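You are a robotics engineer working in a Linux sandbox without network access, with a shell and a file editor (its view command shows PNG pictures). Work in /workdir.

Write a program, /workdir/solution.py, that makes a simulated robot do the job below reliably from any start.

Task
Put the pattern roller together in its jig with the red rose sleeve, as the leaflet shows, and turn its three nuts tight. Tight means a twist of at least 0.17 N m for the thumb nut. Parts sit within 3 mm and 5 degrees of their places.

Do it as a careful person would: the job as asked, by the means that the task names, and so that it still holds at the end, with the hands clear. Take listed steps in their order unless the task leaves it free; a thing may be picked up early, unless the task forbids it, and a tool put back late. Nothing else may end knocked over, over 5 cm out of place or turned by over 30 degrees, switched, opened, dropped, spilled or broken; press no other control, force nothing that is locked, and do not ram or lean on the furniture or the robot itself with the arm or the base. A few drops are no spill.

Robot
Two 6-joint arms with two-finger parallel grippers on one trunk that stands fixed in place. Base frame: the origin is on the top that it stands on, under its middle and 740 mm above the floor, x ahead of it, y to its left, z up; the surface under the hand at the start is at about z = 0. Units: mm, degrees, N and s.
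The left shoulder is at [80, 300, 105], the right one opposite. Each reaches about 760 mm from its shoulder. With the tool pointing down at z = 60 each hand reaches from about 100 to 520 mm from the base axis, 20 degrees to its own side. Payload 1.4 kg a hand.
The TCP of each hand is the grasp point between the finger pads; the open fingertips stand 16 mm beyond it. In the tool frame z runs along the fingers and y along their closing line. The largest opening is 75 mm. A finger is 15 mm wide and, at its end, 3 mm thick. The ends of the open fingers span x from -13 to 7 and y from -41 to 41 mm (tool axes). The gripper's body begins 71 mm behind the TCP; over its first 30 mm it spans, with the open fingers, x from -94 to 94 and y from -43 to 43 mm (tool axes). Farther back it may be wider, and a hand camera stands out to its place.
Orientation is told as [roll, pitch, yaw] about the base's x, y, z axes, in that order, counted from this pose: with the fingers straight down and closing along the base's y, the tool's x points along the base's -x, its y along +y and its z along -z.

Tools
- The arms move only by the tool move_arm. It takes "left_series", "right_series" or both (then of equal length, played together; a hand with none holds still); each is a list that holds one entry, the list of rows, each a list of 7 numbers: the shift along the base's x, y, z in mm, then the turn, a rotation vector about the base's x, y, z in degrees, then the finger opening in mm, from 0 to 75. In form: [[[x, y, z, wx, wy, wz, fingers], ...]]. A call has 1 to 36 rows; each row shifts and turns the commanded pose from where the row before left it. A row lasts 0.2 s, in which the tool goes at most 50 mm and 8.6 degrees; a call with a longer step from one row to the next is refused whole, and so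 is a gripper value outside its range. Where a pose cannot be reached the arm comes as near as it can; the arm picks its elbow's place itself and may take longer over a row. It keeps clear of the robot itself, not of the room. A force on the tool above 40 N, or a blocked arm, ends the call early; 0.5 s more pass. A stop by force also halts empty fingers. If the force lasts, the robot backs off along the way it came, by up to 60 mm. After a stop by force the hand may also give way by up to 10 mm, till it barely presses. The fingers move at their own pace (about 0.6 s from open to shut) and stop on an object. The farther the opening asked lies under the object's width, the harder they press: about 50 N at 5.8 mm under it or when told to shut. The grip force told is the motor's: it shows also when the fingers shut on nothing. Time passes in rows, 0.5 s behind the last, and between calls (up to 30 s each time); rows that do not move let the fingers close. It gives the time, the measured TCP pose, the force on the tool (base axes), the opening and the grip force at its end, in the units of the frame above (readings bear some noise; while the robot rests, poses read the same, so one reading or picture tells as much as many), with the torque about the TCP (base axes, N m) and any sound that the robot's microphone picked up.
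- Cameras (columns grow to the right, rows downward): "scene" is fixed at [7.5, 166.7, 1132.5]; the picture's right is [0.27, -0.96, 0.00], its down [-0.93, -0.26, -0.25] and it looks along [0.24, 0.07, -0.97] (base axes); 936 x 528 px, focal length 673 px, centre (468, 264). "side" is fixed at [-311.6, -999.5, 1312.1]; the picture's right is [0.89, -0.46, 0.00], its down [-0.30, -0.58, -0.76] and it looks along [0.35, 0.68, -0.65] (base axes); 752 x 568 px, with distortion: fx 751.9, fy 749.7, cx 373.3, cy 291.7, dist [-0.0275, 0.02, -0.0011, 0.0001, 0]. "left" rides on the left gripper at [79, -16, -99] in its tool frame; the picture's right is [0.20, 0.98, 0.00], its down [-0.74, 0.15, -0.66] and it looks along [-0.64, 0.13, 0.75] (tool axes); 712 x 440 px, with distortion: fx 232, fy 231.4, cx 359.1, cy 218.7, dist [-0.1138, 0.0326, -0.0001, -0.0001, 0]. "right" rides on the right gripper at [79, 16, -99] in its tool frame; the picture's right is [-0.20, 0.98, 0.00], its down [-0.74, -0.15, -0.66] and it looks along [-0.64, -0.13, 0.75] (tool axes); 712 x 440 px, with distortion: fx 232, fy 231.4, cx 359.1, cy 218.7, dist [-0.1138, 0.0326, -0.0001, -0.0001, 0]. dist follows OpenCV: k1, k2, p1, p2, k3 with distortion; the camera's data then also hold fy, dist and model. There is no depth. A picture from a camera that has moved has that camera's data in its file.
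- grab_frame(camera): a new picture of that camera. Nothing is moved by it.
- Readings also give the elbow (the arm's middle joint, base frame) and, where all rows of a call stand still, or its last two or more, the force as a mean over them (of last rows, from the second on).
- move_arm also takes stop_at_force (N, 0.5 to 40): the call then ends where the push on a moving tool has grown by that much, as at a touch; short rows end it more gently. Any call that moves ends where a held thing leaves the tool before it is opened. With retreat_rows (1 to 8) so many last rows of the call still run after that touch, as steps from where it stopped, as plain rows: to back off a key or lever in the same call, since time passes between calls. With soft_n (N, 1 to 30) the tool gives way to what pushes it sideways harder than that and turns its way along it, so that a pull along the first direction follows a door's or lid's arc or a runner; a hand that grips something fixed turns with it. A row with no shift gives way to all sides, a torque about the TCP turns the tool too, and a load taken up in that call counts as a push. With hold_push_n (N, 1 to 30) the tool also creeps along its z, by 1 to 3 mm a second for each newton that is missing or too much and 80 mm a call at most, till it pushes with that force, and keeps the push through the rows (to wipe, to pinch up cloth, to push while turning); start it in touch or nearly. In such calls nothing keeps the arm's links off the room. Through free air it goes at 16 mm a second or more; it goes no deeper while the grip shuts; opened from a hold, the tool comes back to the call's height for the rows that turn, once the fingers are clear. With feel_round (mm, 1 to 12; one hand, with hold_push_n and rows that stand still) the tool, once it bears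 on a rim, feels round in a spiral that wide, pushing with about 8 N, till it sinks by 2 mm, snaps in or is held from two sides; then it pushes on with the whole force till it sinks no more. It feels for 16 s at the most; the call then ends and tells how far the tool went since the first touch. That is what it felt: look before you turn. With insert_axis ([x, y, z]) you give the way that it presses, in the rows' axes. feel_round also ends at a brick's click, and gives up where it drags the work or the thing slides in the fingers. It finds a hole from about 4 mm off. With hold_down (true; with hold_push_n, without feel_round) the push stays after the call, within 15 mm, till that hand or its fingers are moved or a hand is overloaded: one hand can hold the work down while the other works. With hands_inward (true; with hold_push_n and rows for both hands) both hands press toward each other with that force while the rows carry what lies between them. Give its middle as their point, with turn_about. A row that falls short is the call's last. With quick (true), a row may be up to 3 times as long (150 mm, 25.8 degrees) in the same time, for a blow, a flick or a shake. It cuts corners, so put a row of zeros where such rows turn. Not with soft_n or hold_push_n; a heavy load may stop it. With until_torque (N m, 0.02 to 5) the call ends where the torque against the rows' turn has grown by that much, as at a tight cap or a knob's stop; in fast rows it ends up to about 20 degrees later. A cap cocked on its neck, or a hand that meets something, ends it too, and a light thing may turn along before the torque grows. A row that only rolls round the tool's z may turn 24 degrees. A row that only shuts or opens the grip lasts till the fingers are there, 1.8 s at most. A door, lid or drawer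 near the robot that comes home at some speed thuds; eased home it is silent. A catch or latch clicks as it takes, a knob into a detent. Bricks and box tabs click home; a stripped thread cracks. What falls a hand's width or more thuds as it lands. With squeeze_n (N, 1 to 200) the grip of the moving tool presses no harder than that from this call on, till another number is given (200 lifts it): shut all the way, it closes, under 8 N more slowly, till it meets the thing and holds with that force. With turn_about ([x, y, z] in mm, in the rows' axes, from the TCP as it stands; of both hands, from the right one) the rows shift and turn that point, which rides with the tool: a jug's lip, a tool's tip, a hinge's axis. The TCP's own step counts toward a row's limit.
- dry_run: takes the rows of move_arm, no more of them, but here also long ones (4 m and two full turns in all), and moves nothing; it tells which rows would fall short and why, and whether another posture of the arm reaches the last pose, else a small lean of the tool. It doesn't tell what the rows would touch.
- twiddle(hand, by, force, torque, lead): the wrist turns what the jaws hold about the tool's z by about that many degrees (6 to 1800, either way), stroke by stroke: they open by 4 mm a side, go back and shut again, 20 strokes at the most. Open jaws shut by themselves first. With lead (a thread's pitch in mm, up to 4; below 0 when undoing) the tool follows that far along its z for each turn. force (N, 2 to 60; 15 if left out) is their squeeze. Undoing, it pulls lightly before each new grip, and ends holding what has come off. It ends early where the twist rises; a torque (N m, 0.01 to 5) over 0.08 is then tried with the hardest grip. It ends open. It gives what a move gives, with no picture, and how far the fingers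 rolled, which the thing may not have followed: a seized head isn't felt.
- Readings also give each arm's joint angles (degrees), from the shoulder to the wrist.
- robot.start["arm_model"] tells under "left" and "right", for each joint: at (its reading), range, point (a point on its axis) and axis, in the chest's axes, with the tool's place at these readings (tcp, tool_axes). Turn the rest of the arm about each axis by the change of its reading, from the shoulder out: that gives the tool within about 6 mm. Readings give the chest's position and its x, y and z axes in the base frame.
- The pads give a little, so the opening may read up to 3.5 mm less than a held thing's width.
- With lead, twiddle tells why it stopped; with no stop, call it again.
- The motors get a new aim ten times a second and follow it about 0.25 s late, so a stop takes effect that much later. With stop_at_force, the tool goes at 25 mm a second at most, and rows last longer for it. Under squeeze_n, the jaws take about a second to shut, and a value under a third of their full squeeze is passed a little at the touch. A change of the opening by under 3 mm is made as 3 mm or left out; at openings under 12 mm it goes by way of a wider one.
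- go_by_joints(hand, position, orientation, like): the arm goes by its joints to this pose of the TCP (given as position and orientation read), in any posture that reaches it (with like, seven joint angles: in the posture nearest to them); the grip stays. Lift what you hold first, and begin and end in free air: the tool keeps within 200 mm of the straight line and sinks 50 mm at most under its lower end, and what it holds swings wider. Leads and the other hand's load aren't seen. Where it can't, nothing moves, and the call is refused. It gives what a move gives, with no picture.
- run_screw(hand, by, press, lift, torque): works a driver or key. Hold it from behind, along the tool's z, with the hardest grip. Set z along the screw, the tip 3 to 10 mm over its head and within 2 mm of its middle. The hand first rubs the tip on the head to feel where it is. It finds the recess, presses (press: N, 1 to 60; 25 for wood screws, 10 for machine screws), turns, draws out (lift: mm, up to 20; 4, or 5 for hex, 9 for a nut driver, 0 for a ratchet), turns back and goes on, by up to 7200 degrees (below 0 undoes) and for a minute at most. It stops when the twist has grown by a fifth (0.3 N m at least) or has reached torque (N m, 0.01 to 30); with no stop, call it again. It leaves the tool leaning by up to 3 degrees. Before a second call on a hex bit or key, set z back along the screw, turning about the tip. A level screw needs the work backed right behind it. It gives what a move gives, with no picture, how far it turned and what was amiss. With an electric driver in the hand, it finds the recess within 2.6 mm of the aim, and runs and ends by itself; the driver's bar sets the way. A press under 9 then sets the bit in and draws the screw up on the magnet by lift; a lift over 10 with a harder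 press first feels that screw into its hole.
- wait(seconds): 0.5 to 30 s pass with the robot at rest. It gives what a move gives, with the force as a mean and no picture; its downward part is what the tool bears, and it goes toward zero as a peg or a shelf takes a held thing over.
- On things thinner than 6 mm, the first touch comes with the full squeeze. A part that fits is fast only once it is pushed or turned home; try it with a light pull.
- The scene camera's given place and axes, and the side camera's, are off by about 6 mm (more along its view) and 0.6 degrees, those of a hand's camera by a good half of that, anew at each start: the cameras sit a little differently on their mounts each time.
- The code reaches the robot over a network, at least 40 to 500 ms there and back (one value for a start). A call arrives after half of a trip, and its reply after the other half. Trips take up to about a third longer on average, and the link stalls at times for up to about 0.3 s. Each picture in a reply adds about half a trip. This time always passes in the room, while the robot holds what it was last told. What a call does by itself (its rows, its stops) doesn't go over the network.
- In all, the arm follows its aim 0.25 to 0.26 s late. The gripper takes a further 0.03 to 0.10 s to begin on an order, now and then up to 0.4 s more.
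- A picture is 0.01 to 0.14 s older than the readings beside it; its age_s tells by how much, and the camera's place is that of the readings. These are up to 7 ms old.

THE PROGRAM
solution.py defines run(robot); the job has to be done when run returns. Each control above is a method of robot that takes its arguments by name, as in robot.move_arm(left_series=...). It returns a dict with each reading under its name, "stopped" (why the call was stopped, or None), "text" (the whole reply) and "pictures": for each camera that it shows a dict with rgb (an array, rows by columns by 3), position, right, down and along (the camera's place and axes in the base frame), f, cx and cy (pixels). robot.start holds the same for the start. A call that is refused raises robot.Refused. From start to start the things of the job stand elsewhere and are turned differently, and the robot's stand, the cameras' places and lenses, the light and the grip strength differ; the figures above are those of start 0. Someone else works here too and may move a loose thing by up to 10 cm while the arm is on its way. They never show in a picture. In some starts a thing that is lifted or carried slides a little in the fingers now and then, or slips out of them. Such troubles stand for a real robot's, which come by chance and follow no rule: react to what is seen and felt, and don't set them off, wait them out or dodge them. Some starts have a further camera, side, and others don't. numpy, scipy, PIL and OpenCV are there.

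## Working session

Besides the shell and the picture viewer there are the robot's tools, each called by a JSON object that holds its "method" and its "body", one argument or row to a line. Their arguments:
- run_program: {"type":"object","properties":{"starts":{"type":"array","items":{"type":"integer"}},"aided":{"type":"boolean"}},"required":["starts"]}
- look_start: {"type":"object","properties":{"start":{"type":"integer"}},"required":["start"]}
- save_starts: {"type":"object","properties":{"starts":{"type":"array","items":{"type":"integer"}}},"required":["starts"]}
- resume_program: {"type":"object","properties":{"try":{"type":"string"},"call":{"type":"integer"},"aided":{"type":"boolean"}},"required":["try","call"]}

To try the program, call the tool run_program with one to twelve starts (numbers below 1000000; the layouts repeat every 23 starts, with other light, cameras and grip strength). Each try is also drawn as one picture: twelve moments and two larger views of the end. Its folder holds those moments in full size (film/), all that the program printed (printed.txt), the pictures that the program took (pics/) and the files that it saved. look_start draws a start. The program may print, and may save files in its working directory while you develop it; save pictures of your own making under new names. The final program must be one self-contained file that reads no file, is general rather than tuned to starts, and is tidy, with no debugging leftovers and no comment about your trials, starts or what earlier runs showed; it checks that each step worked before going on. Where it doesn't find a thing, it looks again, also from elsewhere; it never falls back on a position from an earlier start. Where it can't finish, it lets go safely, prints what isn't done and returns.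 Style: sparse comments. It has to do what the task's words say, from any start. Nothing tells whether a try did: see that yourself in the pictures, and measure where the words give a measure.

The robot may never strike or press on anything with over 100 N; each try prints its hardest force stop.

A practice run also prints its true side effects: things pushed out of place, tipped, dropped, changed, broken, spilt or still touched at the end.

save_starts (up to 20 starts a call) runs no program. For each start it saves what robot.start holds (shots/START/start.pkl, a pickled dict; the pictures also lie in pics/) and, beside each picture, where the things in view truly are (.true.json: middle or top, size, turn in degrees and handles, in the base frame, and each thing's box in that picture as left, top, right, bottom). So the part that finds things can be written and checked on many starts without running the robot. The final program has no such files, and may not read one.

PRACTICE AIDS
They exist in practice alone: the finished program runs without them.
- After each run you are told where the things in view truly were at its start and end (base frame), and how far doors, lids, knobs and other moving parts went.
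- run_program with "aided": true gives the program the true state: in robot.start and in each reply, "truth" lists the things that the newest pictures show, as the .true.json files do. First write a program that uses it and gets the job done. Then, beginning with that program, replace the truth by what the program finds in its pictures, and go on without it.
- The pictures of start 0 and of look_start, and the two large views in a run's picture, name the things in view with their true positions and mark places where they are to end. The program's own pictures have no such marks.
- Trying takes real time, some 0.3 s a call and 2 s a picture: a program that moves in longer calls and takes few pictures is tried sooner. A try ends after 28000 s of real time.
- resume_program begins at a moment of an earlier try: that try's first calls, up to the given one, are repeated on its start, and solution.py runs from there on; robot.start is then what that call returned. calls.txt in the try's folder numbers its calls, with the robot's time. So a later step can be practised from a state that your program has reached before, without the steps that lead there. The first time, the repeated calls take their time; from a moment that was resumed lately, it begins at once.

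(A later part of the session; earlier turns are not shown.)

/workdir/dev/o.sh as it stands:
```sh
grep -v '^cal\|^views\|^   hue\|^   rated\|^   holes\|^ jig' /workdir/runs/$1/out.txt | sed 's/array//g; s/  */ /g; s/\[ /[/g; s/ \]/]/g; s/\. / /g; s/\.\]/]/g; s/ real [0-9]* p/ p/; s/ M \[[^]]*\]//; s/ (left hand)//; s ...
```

```bash
cd /workdir; echo == 28; sh dev/o.sh 019_start28 330 | grep -v '^ next' | grep -B4 -A2 'TROUBLE' | cut -c1-260 | head -70; tail -12 runs/019_start28/out.txt | cut -c1-150
```

```text
== 28
 placed 120 170 0.71 [1.7 2 -0.4 0 0 -0] T[0 67 67] -31 0 # 68 t 104.2
MARK 68 10 t 104.2 real 106 cpu 8
take rose sleeve [-174 358 0] grip [0 0 81] 46 0 68 [-77.6 14.6 106.5 11.5 97.7 8.6] # 68 t 104.2
 check 19 139 0.14 [-4.5 -6.4 0 0 0 -0] T[-181 301 48] 2 0
TROUBLE the rose sleeve is not where it was # 73 t 112.0 T[-181 301 48] 2 0
survey 8 co[0 67 67]/0 sl[-180 300 48]/0 sl[72 268 48]/0 ro[-224 98 50]/0 ha[70 -26 51]/0 pl[95 -181 18]/0 nu[-8 -208 7]/0 nu[94 -36 7]/0 nu[140 -14 7]/0
take rose sleeve [-180 300 0] grip [0 0 81] 20 None 68 [-79.3 21.4 87.6 48.9 89 1.2] # 92 t 138.9
--
 placed 107 160 0.67 [0.7 -0.4 -0 0 0 -0] T[1 16 67] 44 0 # 180 t 240.6
MARK 180 8 t 240.6 real 253 cpu 13
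take wooden handle [70 -26 0] grip [0 0 64] 20 None 45 [-13.9 7.3 110.6 41 86.6 -2.9] # 180 t 240.6
 check 26 140 0.19 [-1.7 -4.3 -0.1 0 -0 0] T[-279 -232 51] 115 0
TROUBLE the wooden handle is not where it was # 186 t 248.0 T[-279 -232 51] 115 0
survey 8 co[0 67 67]/0 sl[0 67 68]/0 ro[0 16 67]/0 sl[72 268 48]/0 ha[-282 -230 51]/0 pl[94 -182 18]/0 nu[96 -37 7]/0 nu[-8 -209 7]/0 nu[141 -16 7]/0
take wooden handle [-282 -230 0] grip [0 0 80] 20 None 45 [101.1 -43.6 140.7 62 93.8 21.2] # 237 t 284.6
--
 hold 34 [91 91] [-0.2 1.3 -0.8 -0.1 -1.1 -0] mid [96.5 -35.5 8.4] 1.0 w 22.3 T[95 -37 7] 30 0
 hold 37 [100 100] [-0.3 0.3 0.4 -0.1 -0.5 -0] mid [96.8 -35.2 44.4] 1.6 w 22.3 T[96 -36 43] 30 0
 present [-25.1 14.6 79.6 86 87.8 0.8] 7.5 # 374
 stop # 375 t 437.9 p [84.5 -41.8 181.5] F [1.1, 0.4, -0.9] w 0.0 44.6 row 7: the held thing left the tool; the commanded p
TROUBLE the arm was stopped on its way # 375 t 437.9 T[-1 67 140] 145 0
survey 12 co[0 67 67]/0 sl[0 67 68]/0 ro[0 16 67]/0 ha[0 -67 68]/0 pl[0 0 123]/0 nu[0 67 140]/0 sl[72 268 48]/0 nu[143 -16 7]/0
take thumb nut [142.6 -16.4 -0.1] grip [0 0 19] 0 None 40 [-18.7 36.5 80.4 61.9 87.8 72.3] # 402 t 484.9
--
 perch [0.4 16.9 133.1]
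 hold 40 [95 95] [-0.2 0.1 0.1 -0.1 -0.7 -0] mid [0.5 16.9 140.2] 0.9 w 22.6 T[-1 16 140] -64 0
 placed 78 85 0.92 [0.5 0.9 0.4 0 0 -0] T[-1 16 140] -64 0 # 437 t 520.9
MARK 437 4 t 520.9 real 541 cpu 25
TROUBLE can't find the thumb nut # 437 t 520.9 T[-1 16 140] -64 0
survey 12 co[0 67 67]/0 sl[0 67 68]/0 ro[0 16 67]/0 ha[0 -67 68]/0 pl[0 0 123]/0 nu[0 67 140]/0 nu[0 16 140]/0 sl[70 268 48]/0
TROUBLE can't find the thumb nut # 464 t 569.7 T[-1 16 140] -64 0
survey 12 co[0 67 67]/0 sl[0 67 68]/0 ro[0 16 67]/0 ha[0 -67 68]/0 pl[0 0 123]/0 nu[0 67 140]/0 nu[0 16 140]/0 sl[70 270 48]/0
TROUBLE can't find the thumb nut # 492 t 620.4 T[-1 16 140] -64 0
survey 12 co[0 67 67]/0 sl[0 67 68]/0 ro[0 16 67]/0 ha[0 -67 68]/0 pl[0 0 123]/0 nu[0 67 140]/0 nu[0 16 140]/0 sl[70 270 48]/0
TROUBLE can't find the thumb nut # 519 t 664.8 T[-1 16 140] -64 0
survey 12 co[0 67 67]/0 sl[0 67 68]/0 ro[0 16 67]/0 ha[0 -67 68]/0 pl[0 0 123]/0 nu[0 67 140]/0 nu[0 16 140]/0 sl[70 268 48]/0
TROUBLE can't find the thumb nut # 546 t 713.8 T[-1 16 140] -64 0
survey 8 co[0 67 67]/0 sl[0 67 68]/0 ro[0 16 67]/0 ha[0 -67 68]/0 pl[0 0 123]/0 nu[0 67 140]/0 nu[0 16 140]/0 sl[70 268 48]/0 nu[170 -57 22]/0
take thumb nut [170.3 -57.3 15.2] grip [-4.2 0 19.6] 25 0 40 [-7.2 23.8 97.4 32.9 84.8 -5.8] # 565 t 743.4
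 check 41 96 0.43 [4.1 5.6 0.2 -0 0 -0] T[183 -51 12] 149 147
TROUBLE the thumb nut is not where it was # 570 t 753.7 T[-1 16 140] -64 0
recent call last):
 File "solution.py", line 1678, in run
  File "solution.py", line 1568, in recover
    self.survey(hoped=None if part in self.things else part)
    ~~~~~~~~~~~^^^^^^^^^^^^^^^^^^^^^^^^^^^^^^^^^^^^^^^^^^^^^
  File "solution.py", line 1104, in survey
    if hoped and survey.rated(hoped)[1] > .55:
                 ~~~~~~~~~~~~^^^^^^^
  File "solution.py", line 846, in rated
    return Thing(thing.kind, fits[0].pose), np.mean([found.share for found in fits])
                             ~~~~^^^
IndexError: list index out of range

END ['thumb nut on the frame', 'thumb nut tight', 'thumb nut tight', 'thumb nut tight'] 784.8 765
```

```bash
cd /workdir; ls; wc -l src/*.py; cat src/a_geo.py src/b_things.py
```

```text
dev
pics
runs
shots
solution.py
src
start0
  224 src/a_geo.py
  132 src/b_things.py
   90 src/c_plan.py
  258 src/d_see.py
  185 src/e_find.py
  124 src/f_arm.py
  101 src/f_scout.py
  212 src/g_hand.py
   83 src/g_wind.py
  208 src/h_job.py
 1617 total
"""Puts the pattern roller together in its jig, with the left arm.

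Units are mm, degrees and N. Poses are 4 x 4 matrices in the jig's frame: its origin lies on
the table under the jig's middle, and its y runs along the row of rods, toward the sleeve.
"""
from dataclasses import dataclass
from functools import lru_cache
from itertools import product, takewhile

import cv2
import numpy as np
from scipy.sparse.csgraph import dijkstra
from scipy.spatial.transform import Rotation


class Trouble(Exception):
    """A step did not work."""


# ---------------------------------------------------------------- geometry

UP = np.array([0., 0., 1.])
DOWN = np.diag([-1., 1., -1.])


def sin(angle):
    return np.sin(np.radians(angle))


def cos(angle):
    return np.cos(np.radians(angle))


def bearing(v):
    return np.degrees(np.arctan2(v[1], v[0]))


def wrap(angle):
    return (angle + 180) % 360 - 180


def norm(v):
    return np.linalg.norm(v, axis=-1)


def unit(v):
    return v / np.maximum(norm(v), 1e-9)[..., None]


def rot(axis, angle):
    c, s = cos(angle), sin(angle)
    if axis == "x":
        return np.array([[1, 0, 0], [0, c, -s], [0, s, c]])
    if axis == "y":
        return np.array([[c, 0, s], [0, 1, 0], [-s, 0, c]])
    return np.array([[c, -s, 0], [s, c, 0], [0, 0, 1]])


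def pose(rotation, position=(0, 0, 0)):
    T = np.eye(4)
    T[:3, :3], T[:3, 3] = rotation, position
    return T


def shift(x=0., y=0., z=0.):
    return pose(np.eye(3), (x, y, z))


def spin(angle):
    return pose(rot("z", angle))


def inverse(T):
    return pose(T[:3, :3].T, -T[:3, :3].T @ T[:3, 3])


def apply(T, points):
    return np.asarray(points, float) @ T[:3, :3].T + T[:3, 3]


def nudge(x):
    """The pose given by a shift and a rotation vector."""
    return pose(cv2.Rodrigues(np.radians(x[3:6]))[0], x[:3])


def about(pivot, turn):
    """The turn by a rotation vector about a point."""
    return nudge(np.r_[pivot, turn]) @ shift(*-pivot)


def step(a, b):
    """The shift and the rotation vector that take pose a to pose b."""
    turn = Rotation.from_matrix(b[:3, :3] @ a[:3, :3].T).as_rotvec(degrees=True)
    return np.r_[b[:3, 3] - a[:3, 3], turn]


def stepped(T, x):
    return pose(nudge(x)[:3, :3] @ T[:3, :3], T[:3, 3] + x[:3])


def tool_pose(position, heading, tilt):
    """Fingers down, closing across the heading, their tips swung toward it by the tilt."""
    return pose(rot("z", heading) @ rot("y", -tilt) @ DOWN, position)


def raised(T, height):
    return shift(z=height) @ T


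def lean(T):
    return np.degrees(np.arccos(np.clip(T[2, 2], -1, 1)))


def jacobian(function, x):
    at = function(x)
    return at, np.stack([(function(x + d) - at) / .01 for d in .01 * np.eye(len(x))], 1)


# ---------------------------------------------------------------- the arm's kinematics

SHOULDER = np.array([60., 300., 105.])
WRIST_TO_TCP = np.array([-44., 0., -166.25])
MOUNT = pose(rot("z", 78.31) @ rot("x", -41.05), [79, -16.35, -99.55])
LOWEST = np.array([-148., -88., 2., -88., 2., -118.])
HIGHEST = np.array([173., 118., 175., 88., 178., 118.])
SWAY = np.array([1.5, 1., 1., 1., 1., .4])


def chain(q):
    """The tool's pose and the places of shoulder, elbow and wrist joints, in the robot's frame."""
    R, places = rot("z", -q[0]), [SHOULDER]
    for angle, link in ((0, (20, 0, 0)), (q[1], (0, 0, 264)), (q[2] - 90, (245, 0, 60)),
                        (q[3] - 90, (0, 0, -74))):
        R = R @ rot("y", angle)
        places.append(places[-1] + R @ link)
    R = R @ rot("x", q[4] - 90) @ rot("z", q[5])
    return pose(R @ DOWN, places[-1] + R @ WRIST_TO_TCP), np.array(places[1:])


def solve_chain(T):
    R = T[:3, :3] @ DOWN
    wrist = T[:3, 3] - R @ WRIST_TO_TCP - SHOULDER
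    hand = rot("z", -bearing(wrist)) @ R
    pitch = bearing([hand[2, 2], hand[0, 2]])
    out, up = norm(wrist[:2]) - 20 + 74 * sin(pitch), wrist[2] + 74 * cos(pitch)
    forearm = np.hypot(245, 60)
    bend = (out ** 2 + up ** 2 - 264 ** 2 - forearm ** 2) / (2 * 264 * forearm)
    if abs(bend) > .98:
        return None
    bend = np.degrees(np.arccos(bend))
    q2 = bearing([up, out]) - bearing([264 + forearm * cos(bend), forearm * sin(bend)])
    q3 = bend + bearing([245, 60])
    q5 = np.degrees(np.arccos(np.clip(hand[1, 2], -1, 1)))
    return np.array([-bearing(wrist), q2, q3, pitch + 180 - q2 - q3, q5,
                     bearing([hand[1, 1], hand[1, 0]])])


def leeway(q):
    return -np.inf if q is None else min((q - LOWEST).min(), (HIGHEST - q).min())


class ArmModel:
    """Where the hand truly is at given joint readings, learnt from sightings of the jig."""

    # Joint offsets, camera mount, the robot's place, sag of the joints that bear weight.
    PRIOR = np.array([4.] * 6 + [3.] * 3 + [.5] * 3 + [20.] * 3 + [1.5] * 3 + [.7] * 4)

    def __init__(self, robot_frame):
        self.given_frame = robot_frame
        self.sightings = []
        self.set(np.zeros(len(self.PRIOR)))

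    def set(self, x):
        self.x = x
        self.mount = MOUNT @ nudge(x[6:12])
        self.frame = self.given_frame @ shift(*SHOULDER) @ nudge(x[12:18]) @ shift(*-SHOULDER)
        self.shoulder = apply(self.frame, SHOULDER)

    def error(self, q):
        levers = sin([q[1], q[1] + q[2], q[1:4].sum() - 180, q[4] - 90])
        return self.x[:6] + np.r_[0, self.x[18:] * levers, 0]

    def links(self, q):
        T, places = chain(q + self.error(q))
        return self.frame @ T, apply(self.frame, places)

    def tool(self, q):
        return self.links(q)[0]

    def joints(self, T):
        q = solve_chain(inverse(self.frame) @ T)
        return None if q is None else q - self.error(q - self.error(q))

    def within_reach(self, T, pivot):
        """The least turn about the pivot that swings the fingers out till the wrist can take pose T."""
        axis = np.cross(unit((pivot - self.shoulder) * [1, 1, 0]), UP)
        for angle in np.arange(0, 30, .5):
            q = self.joints(about(pivot, angle * axis) @ T)
            if q is not None and q[3] < HIGHEST[3] - 1.5:
                break
        return about(pivot, angle * axis)

    def learn(self, q, camera, information):
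        """Adds a sighting: the camera's pose, and how well nudges of the jig were seen from it."""
        loose = np.diag(np.square([.2, .2, .2, .06, .06, .06]))
        weight = np.linalg.cholesky(np.linalg.inv(np.linalg.inv(information) + loose)).T
        self.sightings.append((q, camera, weight))

        def misses(x):
            self.set(x)
            return np.concatenate([w @ step(np.eye(4), self.tool(q) @ self.mount @ inverse(c))
                                   for q, c, w in self.sightings])

        x, prior = self.x, np.diag(self.PRIOR ** -2)
        for _ in range(3):
            miss, J = jacobian(misses, x)
            trust = np.repeat(1 / (1 + (norm(miss.reshape(-1, 6)) / 8) ** 2), 6)
            if len(self.sightings) < 5:
                trust[:] = 1
            x = x - np.linalg.solve(J.T @ (J * trust[:, None]) + prior,
                                    J.T @ (trust * miss) + prior @ x)
        self.set(x)


# ---------------------------------------------------------------- the things of the job

RODS = (67., 16., -67.)
BOARD, BED, SHOULDERS, PLATE_TOP, TIPS = 15.4, 17., 119., 127., 139.
PLATE_SIZE = (18., 85., 8.)
HOLE, REST_HEIGHT, FLANGE, PITCH = 3.5, 14., 4., 1.
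LEAFLET_FOOT, LEAFLET_LEAN, WALL = 172., 33., 395.


@dataclass(frozen=True, eq=False)
class Kind:
    """Hue is red over green and blue over green, as logarithms. A profile gives radii from foot to top."""
    name: str
    height: float
    width: float
    hue: tuple
    profile: tuple = ()
    bore: float = 0.
    reversible: bool = False
    squeeze: float = 200.


CORE = Kind("wooden core", 100, 32, (.21, -.37), ((21.5, 0), (22, 4), (15.8, 4), (15.8, 98), (15, 100)), 5.5)
SLEEVE = Kind("rose sleeve", 95, 52, (.75, -.15), ((24.7, 0), (25.4, 2), (25.4, 93), (24.7, 95)), 16.4, True, 8)
SPARE = Kind("ribbed sleeve", 95, 52, (-.26, .23), SLEEVE.profile, SLEEVE.bore)
FOAM = Kind("foam roller", 100, 48, (.22, -.8), ((23.2, 0), (23.9, 1.5), (23.9, 98.5), (23.2, 100)), 5.5, True, 8)
HANDLE = Kind("wooden handle", 102, 29, (.46, -.46),
              ((12, 0), (11.9, 13), (14.5, 40), (14.5, 62), (11.9, 89), (12, 102)), 5.6, True)
NUT = Kind("thumb nut", 14, 24, (.25, -.85), ((7, 0), (7, 4.5), (11.8, 4.5), (11.8, 14)), 3)
PLATE = Kind("side plate", 8, 36, (-.45, -.2))
KIT = (SLEEVE, SPARE, FOAM, CORE, HANDLE, PLATE, NUT, NUT, NUT)


@dataclass(eq=False)
class Thing:
    """The pose's origin is the middle of the foot, its z the part's axis."""
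    kind: Kind
    pose: np.ndarray
    mounted: bool = False

    @property
    def middle(self):
        return apply(self.pose, [0, 0, self.kind.height / 2])

    @property
    def points(self):
        return apply(self.pose, surface(self.kind))

    @property
    def lying(self):
        return abs(self.pose[2, 2]) < .5

    def solids(self):
        if self.kind is PLATE:
            return [solid(self.pose, PLATE_SIZE[:2], 0, self.kind.height)]
        flange = [solid(self.pose, (22,), 0, FLANGE)] if self.kind is CORE else []
        return [solid(self.pose, (self.kind.width / 2,), 0, self.kind.height)] + flange


def resting(kind, tip=0.):
    """The pose of a part that rests on the table, tipped by this angle, its middle over the origin."""
    T = pose(rot("y", tip + (3.8 if tip == 90 and kind is CORE else 0))) @ shift(z=-kind.height / 2)
    return shift(z=-apply(T, surface(kind))[:, 2].min()) @ T


def solid(T, half, low, high):
    """A box, or a cylinder if only a radius is given."""
    return inverse(T @ shift(z=(low + high) / 2)), (half[0], half[-1], (high - low) / 2), len(half) == 1


def distances(solids, points):
    """How far each point is from the nearest of the solids."""
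    frames, half, rounded = solids
    local = np.abs(frames[:, :3, :3] @ points.T + frames[:, :3, 3:])
    local[rounded, 0] = np.hypot(local[rounded, 0], local[rounded, 1])
    local[rounded, 1] = -np.inf
    beyond = local - half[:, :, None]
    return (np.sqrt((np.maximum(beyond, 0) ** 2).sum(1)) + np.minimum(beyond.max(1), 0)).min(0)


def packed(solids):
    return [np.array(column) for column in zip(*solids)]


# The jig and its rods, the leaflet, the wall and its sill, and the trim laid out for another job.
FURNITURE = ([solid(np.eye(4), (49.7, 114.5), 0, BOARD), solid(np.eye(4), PLATE_SIZE[:2], 0, BED)]
             + [solid(shift(y=y), (r,), BED, top) for y in RODS for r, top in ((5, SHOULDERS), (3, TIPS))]
             + [solid(pose(rot("y", LEAFLET_LEAN), (LEAFLET_FOOT, 0, 0)) @ shift(x=100), (100, 1000), 0, 330),
                solid(shift(y=WALL + 100), (2000, 100), 0, 2000), solid(shift(-420, WALL), (198, 55), 0, 30),
                solid(shift(92, -384), (50, 100), 0, 20), solid(shift(-50, -397), (54, 100), 0, 16)])


def robot_solids(frame):
    """The robot's mast, the foot of its left arm, and its right arm."""
    return [solid(frame, (60,), 0, 1200), solid(frame @ shift(*SHOULDER[:2]), (40,), 0, 60),
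            solid(frame @ shift(400, -300), (400, 130), 0, 500)]


@lru_cache(maxsize=None)
def surface(kind):
    """Points all over a part."""
    if kind is PLATE:
        x, y, z = PLATE_SIZE
        return np.array(list(product((-x, 0, x), np.linspace(-y, y, 18), (0, z))))
    radii, heights = np.transpose(kind.profile)
    levels = np.linspace(0, kind.height, 2 + int(kind.height // 15))
    rims = list(kind.profile) + list(zip(np.interp(levels, heights, radii), levels)) + [(kind.bore, 0)]
    return np.array([(r * cos(a), r * sin(a), z) for r, z in rims for a in range(0, 360, 30)])


@lru_cache(maxsize=None)
def finger(opening, side):
    """Points all over one finger, in the tool's frame."""
    points = []
    for z, back, thickness in ((16, -8, 3), (9, -13, 5), (1, -19, 7), (-8, -26, 10), (-18, -34, 13),
                               (-28, -41, 16), (-37, -48, 19), (-48, -70, 22), (-58, -92, 28)):
        for x in np.linspace(back, 7, 2 + (7 - back) // (8 if z > -20 else 14)):
            points += [(x, side * opening / 2, z), (x, side * (opening / 2 + thickness), z)]
    return np.array(points)


@lru_cache(maxsize=None)
def hand_spheres(opening):
    """Centres and radii that cover fingers, body, wrist motor and camera, in the tool's frame."""
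    fingers = np.vstack([finger(opening, side) for side in (1, -1)])
    slides = product((-88, -65, -42, -19, 3), (-opening / 2 - 37, opening / 2 + 37), [-69], [6])
    body = product((-84, -63, -42, -21, 0), (-35, -12, 12, 35), [-83], [13])
    motor = product([-44], [0], (-115, -145, -175), [42])
    camera = [(79, -16, -99, 19), (68, -14, -120, 17), (45, -10, -130, 16), (20, -5, -125, 18)]
    return np.vstack([np.c_[fingers, np.zeros(len(fingers))], *slides, *body, *motor, *camera])
```

```bash
cd /workdir; cat src/c_plan.py src/f_arm.py
```

```text
# ---------------------------------------------------------------- free space

class Space:
    """Tells how near the arm, and what it holds, comes to anything else."""

    def __init__(self, model, solids, opening, load=np.zeros((0, 3)), floor=0.):
        self.model, self.floor = model, floor
        self.solids = packed(FURNITURE + robot_solids(model.frame) + solids)
        self.hand = hand_spheres(round(opening))
        self.spheres = np.vstack([self.hand, np.c_[load, np.zeros(len(load))]])

    def lowest(self, T, spheres):
        return (apply(T, spheres[:, :3])[:, 2] - spheres[:, 3]).min()

    def clearance(self, q):
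        if leeway(q) < 1:
            return -np.inf
        T, (shoulder, elbow, wrist, _) = self.model.links(q)
        height = self.lowest(T, self.hand) - self.floor
        if height < 0:
            return height
        points, radii = apply(T, self.spheres[:, :3]), self.spheres[:, 3]
        limb = np.vstack([np.linspace(elbow, wrist, 5), np.linspace(shoulder, elbow, 5)[2:]])
        gaps = distances(self.solids, np.vstack([points, limb])) - np.r_[radii, [42] * len(limb)]
        apart = norm(points[:, None] - np.linspace(shoulder, elbow, 12)) - np.r_[40, [33] * 11]
        return min(gaps.min(), (apart.min(1) - radii).min(), height if self.floor else 3 * height)

    def along(self, poses, enough=-np.inf):
        """The least clearance at these tool poses; gives up once it is under enough."""
        least = np.inf
        for T in poses:
            least = min(least, self.clearance(self.model.joints(T)))
            if least <= enough:
                break
        return least

    def route(self, start, goal, room=18.):
        """Joint vectors by which the arm gets from start to goal; over all loose things if it can."""
        weights = np.array([5., 5., 5., 4., 3.5, 1.8])
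        ends = [(q, min(self.clearance(q), room) - 1) for q in (start, goal)]
        bases = [(T[:2, 3], self.lowest(T, self.spheres)) for T in map(self.model.tool, (start, goal))]

        def free(q):
            T = self.model.tool(q)
            height = min(cruise, *(low - 25 + 1.5 * norm(T[:2, 3] - place) for place, low in bases))
            need = min(room, *(gap + .12 * norm((q - end) * weights) for end, gap in ends))
            return self.lowest(T, self.spheres) > height and self.clearance(q) >= need

        def passable(a, b):
            count = 2 + int(norm((a - b) * weights) / 9)
            return all(free(a + (b - a) * k) for k in chance.permutation(np.linspace(0, 1, count)[1:-1]))

        chance = np.random.default_rng(0)
        nodes, verdicts = [start, goal], {}
        for cruise in (112, 112, 112, 10, 10, 10):
            verdicts = {leg: passed for leg, passed in verdicts.items() if passed or cruise > 10}
            nodes += [q for q in self.waypoints(start, goal, chance) if q is not None and free(q)]
            lengths = norm((np.array(nodes)[:, None] - nodes) * weights) + 40
            for _ in range(400):
                for (i, j), passed in verdicts.items():
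                    if not passed:
                        lengths[i, j] = lengths[j, i] = 0
                before, path = dijkstra(lengths, indices=0, return_predecessors=True)[1], [1]
                while path[0] > 0:
                    path.insert(0, before[path[0]])
                if path[0] < 0:
                    break
                for leg in zip(path, path[1:]):
                    if leg not in verdicts:
                        verdicts[leg] = passable(nodes[leg[0]], nodes[leg[1]])
                    if not verdicts[leg]:
                        break
                else:
                    return [nodes[i] for i in path[1:]]
        raise Trouble("no free way for the arm")

    def waypoints(self, start, goal, chance):
        for q in (start, goal):
            T = self.model.tool(q)
            out = unit((T[:3, 3] - self.model.shoulder) * [1, 1, 0])
            for rise in chance.uniform(10, 190, 8):
                swing = np.cross(out, UP) * chance.uniform(0, rise / 4)
                yield self.model.joints(stepped(T, np.r_[rise * UP + chance.normal(0, rise / 12, 3), swing]))
            for _ in range(4):
                yield np.r_[q[0], chance.uniform([-25, 60, 72, 80], [15, 85, 86, 100]), q[5]]
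        for _ in range(10):
            q = start + (goal - start) * chance.uniform(0, 1)
            yield np.r_[q[0], chance.uniform([-25, 55, 65, 70], [20, 95, 86, 110]), q[5] * chance.uniform(0, 1)]


# ---------------------------------------------------------------- moving the arm

def read_pose(reply):
    R = Rotation.from_euler("xyz", reply["left_orientation"], degrees=True).as_matrix()
    return pose(R @ DOWN, reply["left_position"])


class Arm:
    """The left arm, moved by true poses."""

    def __init__(self, robot, model):
        self.robot, self.model = robot, model
        self.reply, self.reading = robot.start, read_pose(robot.start)
        self.opening = 75.
        self.camera_offset = robot.start["pictures"]["left"]["position"] - (self.reading @ MOUNT)[:3, 3]

    @property
    def q(self):
        return solve_chain(self.reading)

    @property
    def pose(self):
        return self.model.tool(self.q)

    @property
    def width(self):
        return self.reply["left_grip_width"]

    def play(self, steps, **options):
        """Runs the steps; tells why they were stopped, if they were."""
        rows = [[*map(float, x), float(self.opening)] for x in steps]
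        for k in range(0, len(rows), 36):
            try:
                self.reply = self.robot.move_arm(left_series=[rows[k:k + 36]], **options)
            except self.robot.Refused as refusal:
                raise Trouble(f"a move was refused: {refusal}") from None
            self.reading = read_pose(self.reply)
            if self.reply["stopped"]:
                status('    stop', self)  #D
                break
        return self.reply["stopped"]

    def steps(self, curve, pace, turn=7.):
        """Cuts a curve of joint vectors, given over 0 to 1, into rows."""
        count = 1
        for _ in range(20):
            joints = [curve(k) for k in np.linspace(0, 1, count + 1)]
            if min(map(leeway, joints[1:])) < 0:
                raise Trouble("a pose is out of the arm's reach")
            poses = [chain(q)[0] for q in joints]
            rows = np.array([step(a, b) for a, b in zip(poses, poses[1:])])
            excess = max(norm(rows[:, :3]).max() / pace, norm(rows[:, 3:]).max() / turn)
            if excess <= 1:
                return list(rows)
            count = min(max(count + 1, int(count * excess)), 400)
        raise Trouble("the arm would have to jump")

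    def reaches(self, T):
        """Near its own foot, asks the robot whether the arm can go a little beyond this pose."""
        inward = (self.model.shoulder - T[:3, 3]) * [1, 1, 0]
        if norm(inward) > 260:
            return True
        q = self.model.joints(shift(*4 * unit(inward)) @ T)
        if leeway(q) < 0:
            return False
        poses = [chain(q)[0] for q in np.linspace(self.q, q, 10)]
        rows = [[*map(float, step(a, b)), 40.] for a, b in zip(poses, poses[1:])]
        return f" {len(rows)} (" not in self.robot.dry_run(left_series=[rows])["text"]

    def glide(self, goal, pace=15., **options):
        """Goes in a straight line."""
        start, whole = self.pose, step(self.pose, goal)
        return self.play(self.steps(lambda k: self.model.joints(stepped(start, k * whole)), pace), **options)

    def settle(self, goal, within=.3):
        """Takes out what the soft joints leave of a move."""
        for _ in range(4):
            miss = step(self.pose, goal)
            if max(norm(miss[:3]), norm(miss[3:])) < within or self.glide(goal):
                break

    def probe(self, goal, pace, force):
        """Goes down till something is in the way; tells by how much it stopped short."""
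        short = np.inf
        for _ in range(4):
            if not self.glide(goal, pace, stop_at_force=force):
                return 0.
            before, short = short, self.pose[2, 3] - goal[2, 3]
            if short < 2 or short > before - 1:
                break
        return short

    def lift(self, height):
        T = raised(self.pose, height)
        self.glide(self.model.within_reach(T, T[:3, 3]) @ T, 8)

    def swing(self, route):
        """Goes through some joint vectors."""
        rows = []
        for a, b in zip([self.q, *route], route):
            rows += self.steps(lambda k: a + k * (b - a), 24.) + [np.zeros(6)]
        if self.play(rows):
            raise Trouble("the arm was stopped on its way")

    def travel(self, space, goal):
        if leeway(goal) < 0:
            raise Trouble("a pose is out of the arm's reach")
        self.swing(space.route(self.q, goal))

    def fingers(self, opening, **options):
        self.opening = opening
        self.play([np.zeros(6)] * 2, **options)

    def look(self):
        picture = self.robot.grab_frame(camera="left")["pictures"]["left"]
        self.reading = shift(*-self.camera_offset) @ given_pose(picture) @ inverse(MOUNT)
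        T = self.pose
        view = View(picture, T @ self.model.mount)
        body = np.array(list(product((-94, 8), (-60, 60), (-62, -95))))
        fingers = [finger(round(self.width), side) for side in (1, -1)]
        view.hidden = view.cover([apply(T, points) for points in [body, *fingers]], 5)
        return view
```

```bash
cd /workdir; cat src/g_hand.py src/g_wind.py
```

```text
# ---------------------------------------------------------------- taking and setting parts

@dataclass
class Grip:
    """The tool's pose on a part. Some grips serve only to park it, tipped by an angle, for a better one."""
    pose: np.ndarray
    cost: float = 0.
    park: float = None


def grips(kind):
    """The arm lifts a tall part over the rods only with the fingers tilted outward."""
    def at(z, tilt, back=0):
        return tool_pose([0, 0, z], 0, tilt) @ shift(z=-back)

    if kind is PLATE:
        return [Grip(shift(y=y) @ spin(side) @ at(z, tilt), (tilt + z) / 4) for y in (-15, -20, -25)
                for z, tilt in ((6, 0), (10, 0), (8, 8), (18, 0), (18, 8)) for side in (90, -90)]
    if kind is NUT:
        middle = ([Grip(at(19, tilt), tilt / 3) for tilt in (0, 6, 12)]
                  + [Grip(at(10.5, tilt, 10), 9 + abs(tilt) / 15, 0) for tilt in (-45, -37, -30, -22, -12, 25, 35, 45)]
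                  + [Grip(at(6.5, tilt, 14), 12, 90) for tilt in (135, -135)])
        return [Grip(shift(x) @ grip.pose, grip.cost + abs(x) / 2, grip.park) for grip in middle for x in (0, 3.5, -3.5)]
    heights = [kind.height - depth for depth in ((38, 22) if kind is HANDLE else (14, 6))]
    return ([Grip(at(z, tilt), (tilt - 20) / 8 + k) for k, z in enumerate(heights) for tilt in (20, 26, 32, 38)]
            + [Grip(at(heights[0], tilt), 10, 0) for tilt in (8, -5, -20, 46, 54)]
            + [Grip(at(z, tilt, 6), 11 + z / 50, 0) for z in (58, 76) for tilt in (60, 50, -60)])


def turns(kind, pitch):
    """The turns that leave a part as it is."""
    flips = [np.eye(4)] + kind.reversible * [pose(DOWN, kind.height * UP)]
    return [flip @ spin(angle) for flip in flips for angle in range(0, 1 if kind is PLATE else 360, pitch)]


def descents(poses, rise):
    """Tool poses from the work upward, for those poses at which the fingers point down and close level."""
    return [[raised(T, z) for z in np.linspace(0, rise(T), 4)] for T in poses if abs(T[2, 1]) < .08 and T[2, 2] < -.4]


def ways_to_take(thing, grip):
    top = thing.points[:, 2].max()
    return descents([thing.pose @ turn @ grip for turn in turns(thing.kind, 5 if thing.kind is NUT else 10)], lambda T: top - T[2, 3] + 42)


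def ways_to_seat(kind, grip, seat, over):
    return descents([seat @ turn @ grip for turn in turns(kind, 5)], lambda T: TIPS + over - seat[2, 3])


class Handler(Scout):
    """Picks parts up, keeps track of how they lie in the fingers, and lets them go."""

    def __init__(self, robot):
        super().__init__(robot)
        self.held, self.hold = None, None
        self.way_out, self.tried = None, []

    def space(self, opening=None, without=None):
        """With no opening given: for the hand as it is, with its load."""
        solids = self.clutter + [s for thing in self.things if thing not in (self.held, without) for s in thing.solids()]
        if self.held and not opening:
            return Space(self.model, solids, self.arm.width, apply(self.hold, surface(self.held.kind)))
        return Space(self.model, solids, opening or self.arm.width)

    def go(self, T):
        self.arm.travel(self.space(), self.model.joints(T))
        self.arm.settle(T, .8)
        if norm(step(self.arm.pose, T)) > 6:
            raise Trouble("the arm stopped short")

    def best(self, space, paths, enough, least=2.):
        """The path that is roomiest, least twisted and hasn't failed before, with its cost."""
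        def awkward(T):
            q = self.model.joints(T)
            if leeway(q) < 1:
                return np.inf
            return abs(q[5]) / 80 + abs(q[4] - 90) / 40 + 3 * sum(norm(step(T, old)) < 12 for old in self.tried)

        choice = np.inf, None
        for cost, path in sorted(((awkward(path[0]), path) for path in paths), key=lambda pair: pair[0]):
            if cost >= choice[0]:
                break
            needed = max(least, enough + cost - choice[0])
            room = space.along(path, needed)
            if room > needed and self.arm.reaches(path[0]):
                choice = cost + max(enough - room, 0), path
        return choice

    def ways_to_park(self, thing, grip, tip):
        spots = grid((-220, 130), (-300, 330), 25).reshape(-1, 3)
        spots = spots[np.abs(norm((spots - self.model.shoulder)[:, :2]) - 320) < 85]
        spots = spots[np.argsort(-distances(self.space(75, thing).solids, spots + 10 * UP))[[0, 2, 5, 10, 20]]]
        top = apply(resting(thing.kind, tip), surface(thing.kind))[:, 2].max()
        return descents([shift(*spot) @ spin(yaw) @ resting(thing.kind, tip) @ spin(turn) @ grip for spot in spots
                         for yaw in range(0, 360, 20) for turn in (0, 180)[:1 + (tip > 0)]], lambda T: top - T[2, 3] + 30)

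    def plan(self, thing, seat):
        """The best grip, opening and way down that serve both to take the part and to put it away."""
        kind, least, choice = thing.kind, np.inf, None
        putting = self.space(kind.width + 7, thing)
        for grip in sorted(grips(kind), key=lambda grip: grip.cost):
            if grip.cost > least - 1:
                break
            for spare in (16, 8):
                cost, path = self.best(self.space(kind.width + spare), ways_to_take(thing, grip.pose), spare / 2 - .5)
                cost += grip.cost + (16 - spare) / 2
                if cost < least:
                    cost += self.best(putting, ways_to_seat(kind, grip.pose, seat, 10) if grip.park is None
                                      else self.ways_to_park(thing, grip.pose, grip.park), 6)[0]
                if cost < least:
                    least, choice = cost, (grip, kind.width + spare, path)
        return least, choice

    def check(self, thing, view):
        """Is the part where it was, and are its tall neighbours? Tells where it is to the millimetre."""
        found = refit(thing, view, view.mask(thing, self.things))
        say('  check', found.count, found.total, round(found.share, 2), step(thing.pose, found.pose), self.true(thing))  #D
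        if found.share < .6 - .05 * len(self.tried) or found.count < 16:
            raise Trouble(f"the {thing.kind.name} is not where it was")
        for other in self.things:
            if other is not thing and not other.mounted and other.middle[2] > 40 and len(self.tried) < 2 \
                    and norm(other.middle - thing.middle) < 180:
                seen = refit(other, view, view.mask(other, self.things))
                say('    next', other.kind.name, seen.count, seen.total)  #D
                if seen.total > 60 and seen.share < .3:
                    raise Trouble(f"the {other.kind.name} is not where it was")
        return found.pose

    def take(self, thing, grip, opening, path):
        arm, rise = self.arm, path[-1][2, 3] - path[0][2, 3]
        say('take', thing.kind.name, thing.pose[:3, 3], 'grip', grip.pose[:3, 3], round(180 - lean(grip.pose)), grip.park, opening, self.model.joints(path[0]), '#', arm.robot.n, 't', arm.reply['time'])  #D
        self.tried.append(path[0])
        thing.pose = path[0] @ inverse(grip.pose)
        arm.fingers(opening)
        self.go(path[-1])
        thing.pose = self.check(thing, arm.look())
        goal = thing.pose @ grip.pose
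        self.way_out = raised(goal, rise)
        arm.settle(self.way_out, .8)
        if arm.probe(goal, 8, 12) > 3:
            raise Trouble(f"the hand met something by the {thing.kind.name}")
        arm.settle(goal, .5)
        arm.fingers(0, squeeze_n=thing.kind.squeeze)
        self.held, self.hold = thing, inverse(arm.pose) @ thing.pose
        self.weigh_up()
        self.back_out()
        self.weigh_up()

    def back_out(self):
        way_out, self.way_out = self.way_out, None
        if way_out is not None:
            self.arm.glide(way_out, 8)

    def gripping(self, kind):
        return -8 < self.arm.width - kind.width < 3

    def weigh_up(self):
        """Measures how the part lies in the fingers, where it may have slid or swivelled; gives the view."""
        held, view, tool = self.held, self.arm.look(), self.arm.pose
        if not self.gripping(held.kind):
            raise Trouble(f"the {held.kind.name} is not in the fingers")
        held.pose = tool @ self.hold
        outline, hidden = outline_of(held.kind), view.mask(held, self.things)
        slips = sorted(product(range(-10, 11, 2), [0], range(-10, 21, 2), [0], range(-20, 21, 4), [0.]), key=norm)
        slipped = likeliest(view, outline, [tool @ nudge(np.array(x)) @ self.hold for x in slips], hidden)
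        fits = [fit([view], outline, lambda x: tool @ nudge(x) @ inverse(tool) @ T, [2, 1.5, 2, 1, 2, 1],
                    (6, 4, 3, 2, 2), [hidden]) for T in (held.pose, slipped)]
        found = fits[fits[1].share > fits[0].share + .08]
        say('  hold', found.count, np.array([f.share for f in fits]) * 100 // 1, step(self.hold, inverse(tool) @ found.pose), 'mid', apply(found.pose, [0, 0, held.kind.height / 2]), round(lean(found.pose), 1), 'w', self.arm.width, self.true(held))  #D
        if found.share > .45 and found.count > 12:
            held.pose, self.hold = found.pose, inverse(tool) @ found.pose
        return view

    def let_go(self):
        arm, thing = self.arm, self.held
        arm.fingers(min(thing.kind.width + 7, 75))
        self.held, self.way_out = None, None
        arm.lift(thing.points[:, 2].max() - arm.pose[2, 3] + 36)

    def park(self, tip=0):
        """Sets the part down on a free spot."""
        arm, thing = self.arm, self.held
        path = self.best(self.space(thing.kind.width + 7), self.ways_to_park(thing, inverse(self.hold), tip), 10, .5)[1]
        if path is None:
            raise Trouble(f"no room to put the {thing.kind.name} down")
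        place = path[0] @ self.hold
        say(' park', place[:3, 3], tip, self.model.joints(path[0]))  #D
        self.go(raised(path[0], 24))
        self.weigh_up()
        self.way_out = raised(place, 24) @ inverse(self.hold)
        arm.settle(self.way_out, .5)
        arm.probe(raised(self.way_out, -26), 3, 5)
        thing.pose = stepped(place, np.r_[((arm.pose @ self.hold) - place)[:2, 3], 0, 0, 0, 0])
        self.let_go()

    def fetch(self, kind, seat):
        """Takes a part of this kind in a grip that can seat it, parking it on the way if need be."""
        things = [thing for thing in self.things if thing.kind is kind and not thing.mounted]
        if not things:
            raise Trouble(f"can't find the {kind.name}")
        for _ in range(4):
            (_, choice), thing = min(((self.plan(thing, seat), thing) for thing in things), key=lambda pair: pair[0][0])
            if choice is None:
                break
            self.take(thing, *choice)
            if choice[0].park is None:
                return
            self.park(choice[0].park)
            things, self.tried = [thing], []
        raise Trouble(f"no way to grip the {kind.name}")


# ---------------------------------------------------------------- turning a nut

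NUT_PERCH, NUT_GRIP = 132.5, 148.
TIGHT = .23


class Winder:
    """Turns a nut about its stud, stroke by stroke. Headings count from straight out from the shoulder."""

    def __init__(self, arm, space, seat):
        self.arm, self.model = arm, arm.model
        self.centre = np.r_[seat[:2, 3], seat[2, 3] + NUT_GRIP - PLATE_TOP]
        self.out, self.swing = bearing(self.centre - self.model.shoulder), np.eye(4)
        self.swing = max((self.model.within_reach(self.tool(heading, 2), self.centre - 10 * UP)
                          for heading in range(-110, 111, 55)), key=lean)
        self.first, self.last = (max(takewhile(lambda h: self.free(space, h), range(0, 130 * way, 2 * way)),
                                     key=abs, default=0) for way in (1, -1))
        say(' wind', self.first, self.last, round(lean(self.swing), 1))  #D
        if self.first - self.last < 90:
            raise Trouble("no room to turn the thumb nut")

    def tool(self, heading, rise=0.):
        return self.swing @ tool_pose(self.centre + rise * UP, self.out + heading, 0)

    def free(self, space, heading):
        q = self.model.joints(self.tool(heading))
        return space.clearance(q) > 1 and abs(q[5]) < HIGHEST[5] - 4

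    def turn(self, goal, lead=0., rate=8.3, **options):
        """Turns the hand to this heading, sinking by the lead with each full turn."""
        start = wrap(bearing(self.arm.pose[:, 1]) - 90 - self.out)
        off = step(self.tool(start), self.arm.pose)

        def curve(k):
            turned = k * (goal - start)
            return self.model.joints(stepped(self.tool(start + turned, lead * turned / 360), (1 - k) * off))

        return self.arm.play(self.arm.steps(curve, 20, rate), **options)

    def grip(self, heading, squeeze):
        self.arm.settle(self.tool(heading), .6)
        self.arm.fingers(0, squeeze_n=squeeze)
        if abs(self.arm.width - NUT.width + 1) > 3.5:
            raise Trouble("the thumb nut is not in the fingers")

    def twist(self, heading):
        self.turn(heading)
        return self.arm.reply["left_moment"][2]

    def pull_up(self):
        """Tightens by small steps with a hard grip. Tells whether the twist rose enough over the joints' drag."""
        start = (self.first + self.last) / 2 + 20
        self.turn(start + 12, rate=16, quick=True)
        self.arm.settle(self.tool(start + 12), .6)
        drags = [self.twist(start + k) for k in (9, 6, 3, 0)]
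        self.arm.fingers(0, squeeze_n=200)
        twists = []
        for heading in start - 2.5 * np.arange(1, 13):
            twists.append(self.twist(heading) - np.mean(drags[1:]))
            if len(twists) > 2 and np.mean(twists[-3:]) > TIGHT:
                break
        say('  pull', (np.array(drags) * 100).round(), (np.array(twists) * 100).round(), self.arm.reply['left_finger_force'], self.true())  #D
        held = abs(self.arm.width - NUT.width + 1) < 3.5
        self.arm.fingers(44)
        return held and np.mean(twists[-3:]) > TIGHT - .02

    def run_down(self):
        """The light grip slips before it can harm the thread."""
        if self.arm.probe(self.tool(0), 6, 12) > 3:
            raise Trouble("the hand met something by the thumb nut")
        turned, needed = 0, 360 * (NUT_PERCH - PLATE_TOP) / PITCH
        for _ in range(int(2 * needed / (self.first - self.last))):
            self.turn(self.first, rate=16, quick=True)
            self.grip(self.first, 18)
            stopped = self.turn(self.last, PITCH, until_torque=.12)
            turned += self.first - wrap(bearing(self.arm.pose[:, 1]) - 90 - self.out)
            say('  stroke', round(turned), bool(stopped), self.arm.reply['left_moment'][2], self.arm.reply['left_wrist_force'], self.arm.reply['left_finger_force'], self.true())  #D
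            self.arm.fingers(44)
            if (stopped or turned > needed) and self.pull_up():
                return
        raise Trouble("the thumb nut doesn't get tight")
```

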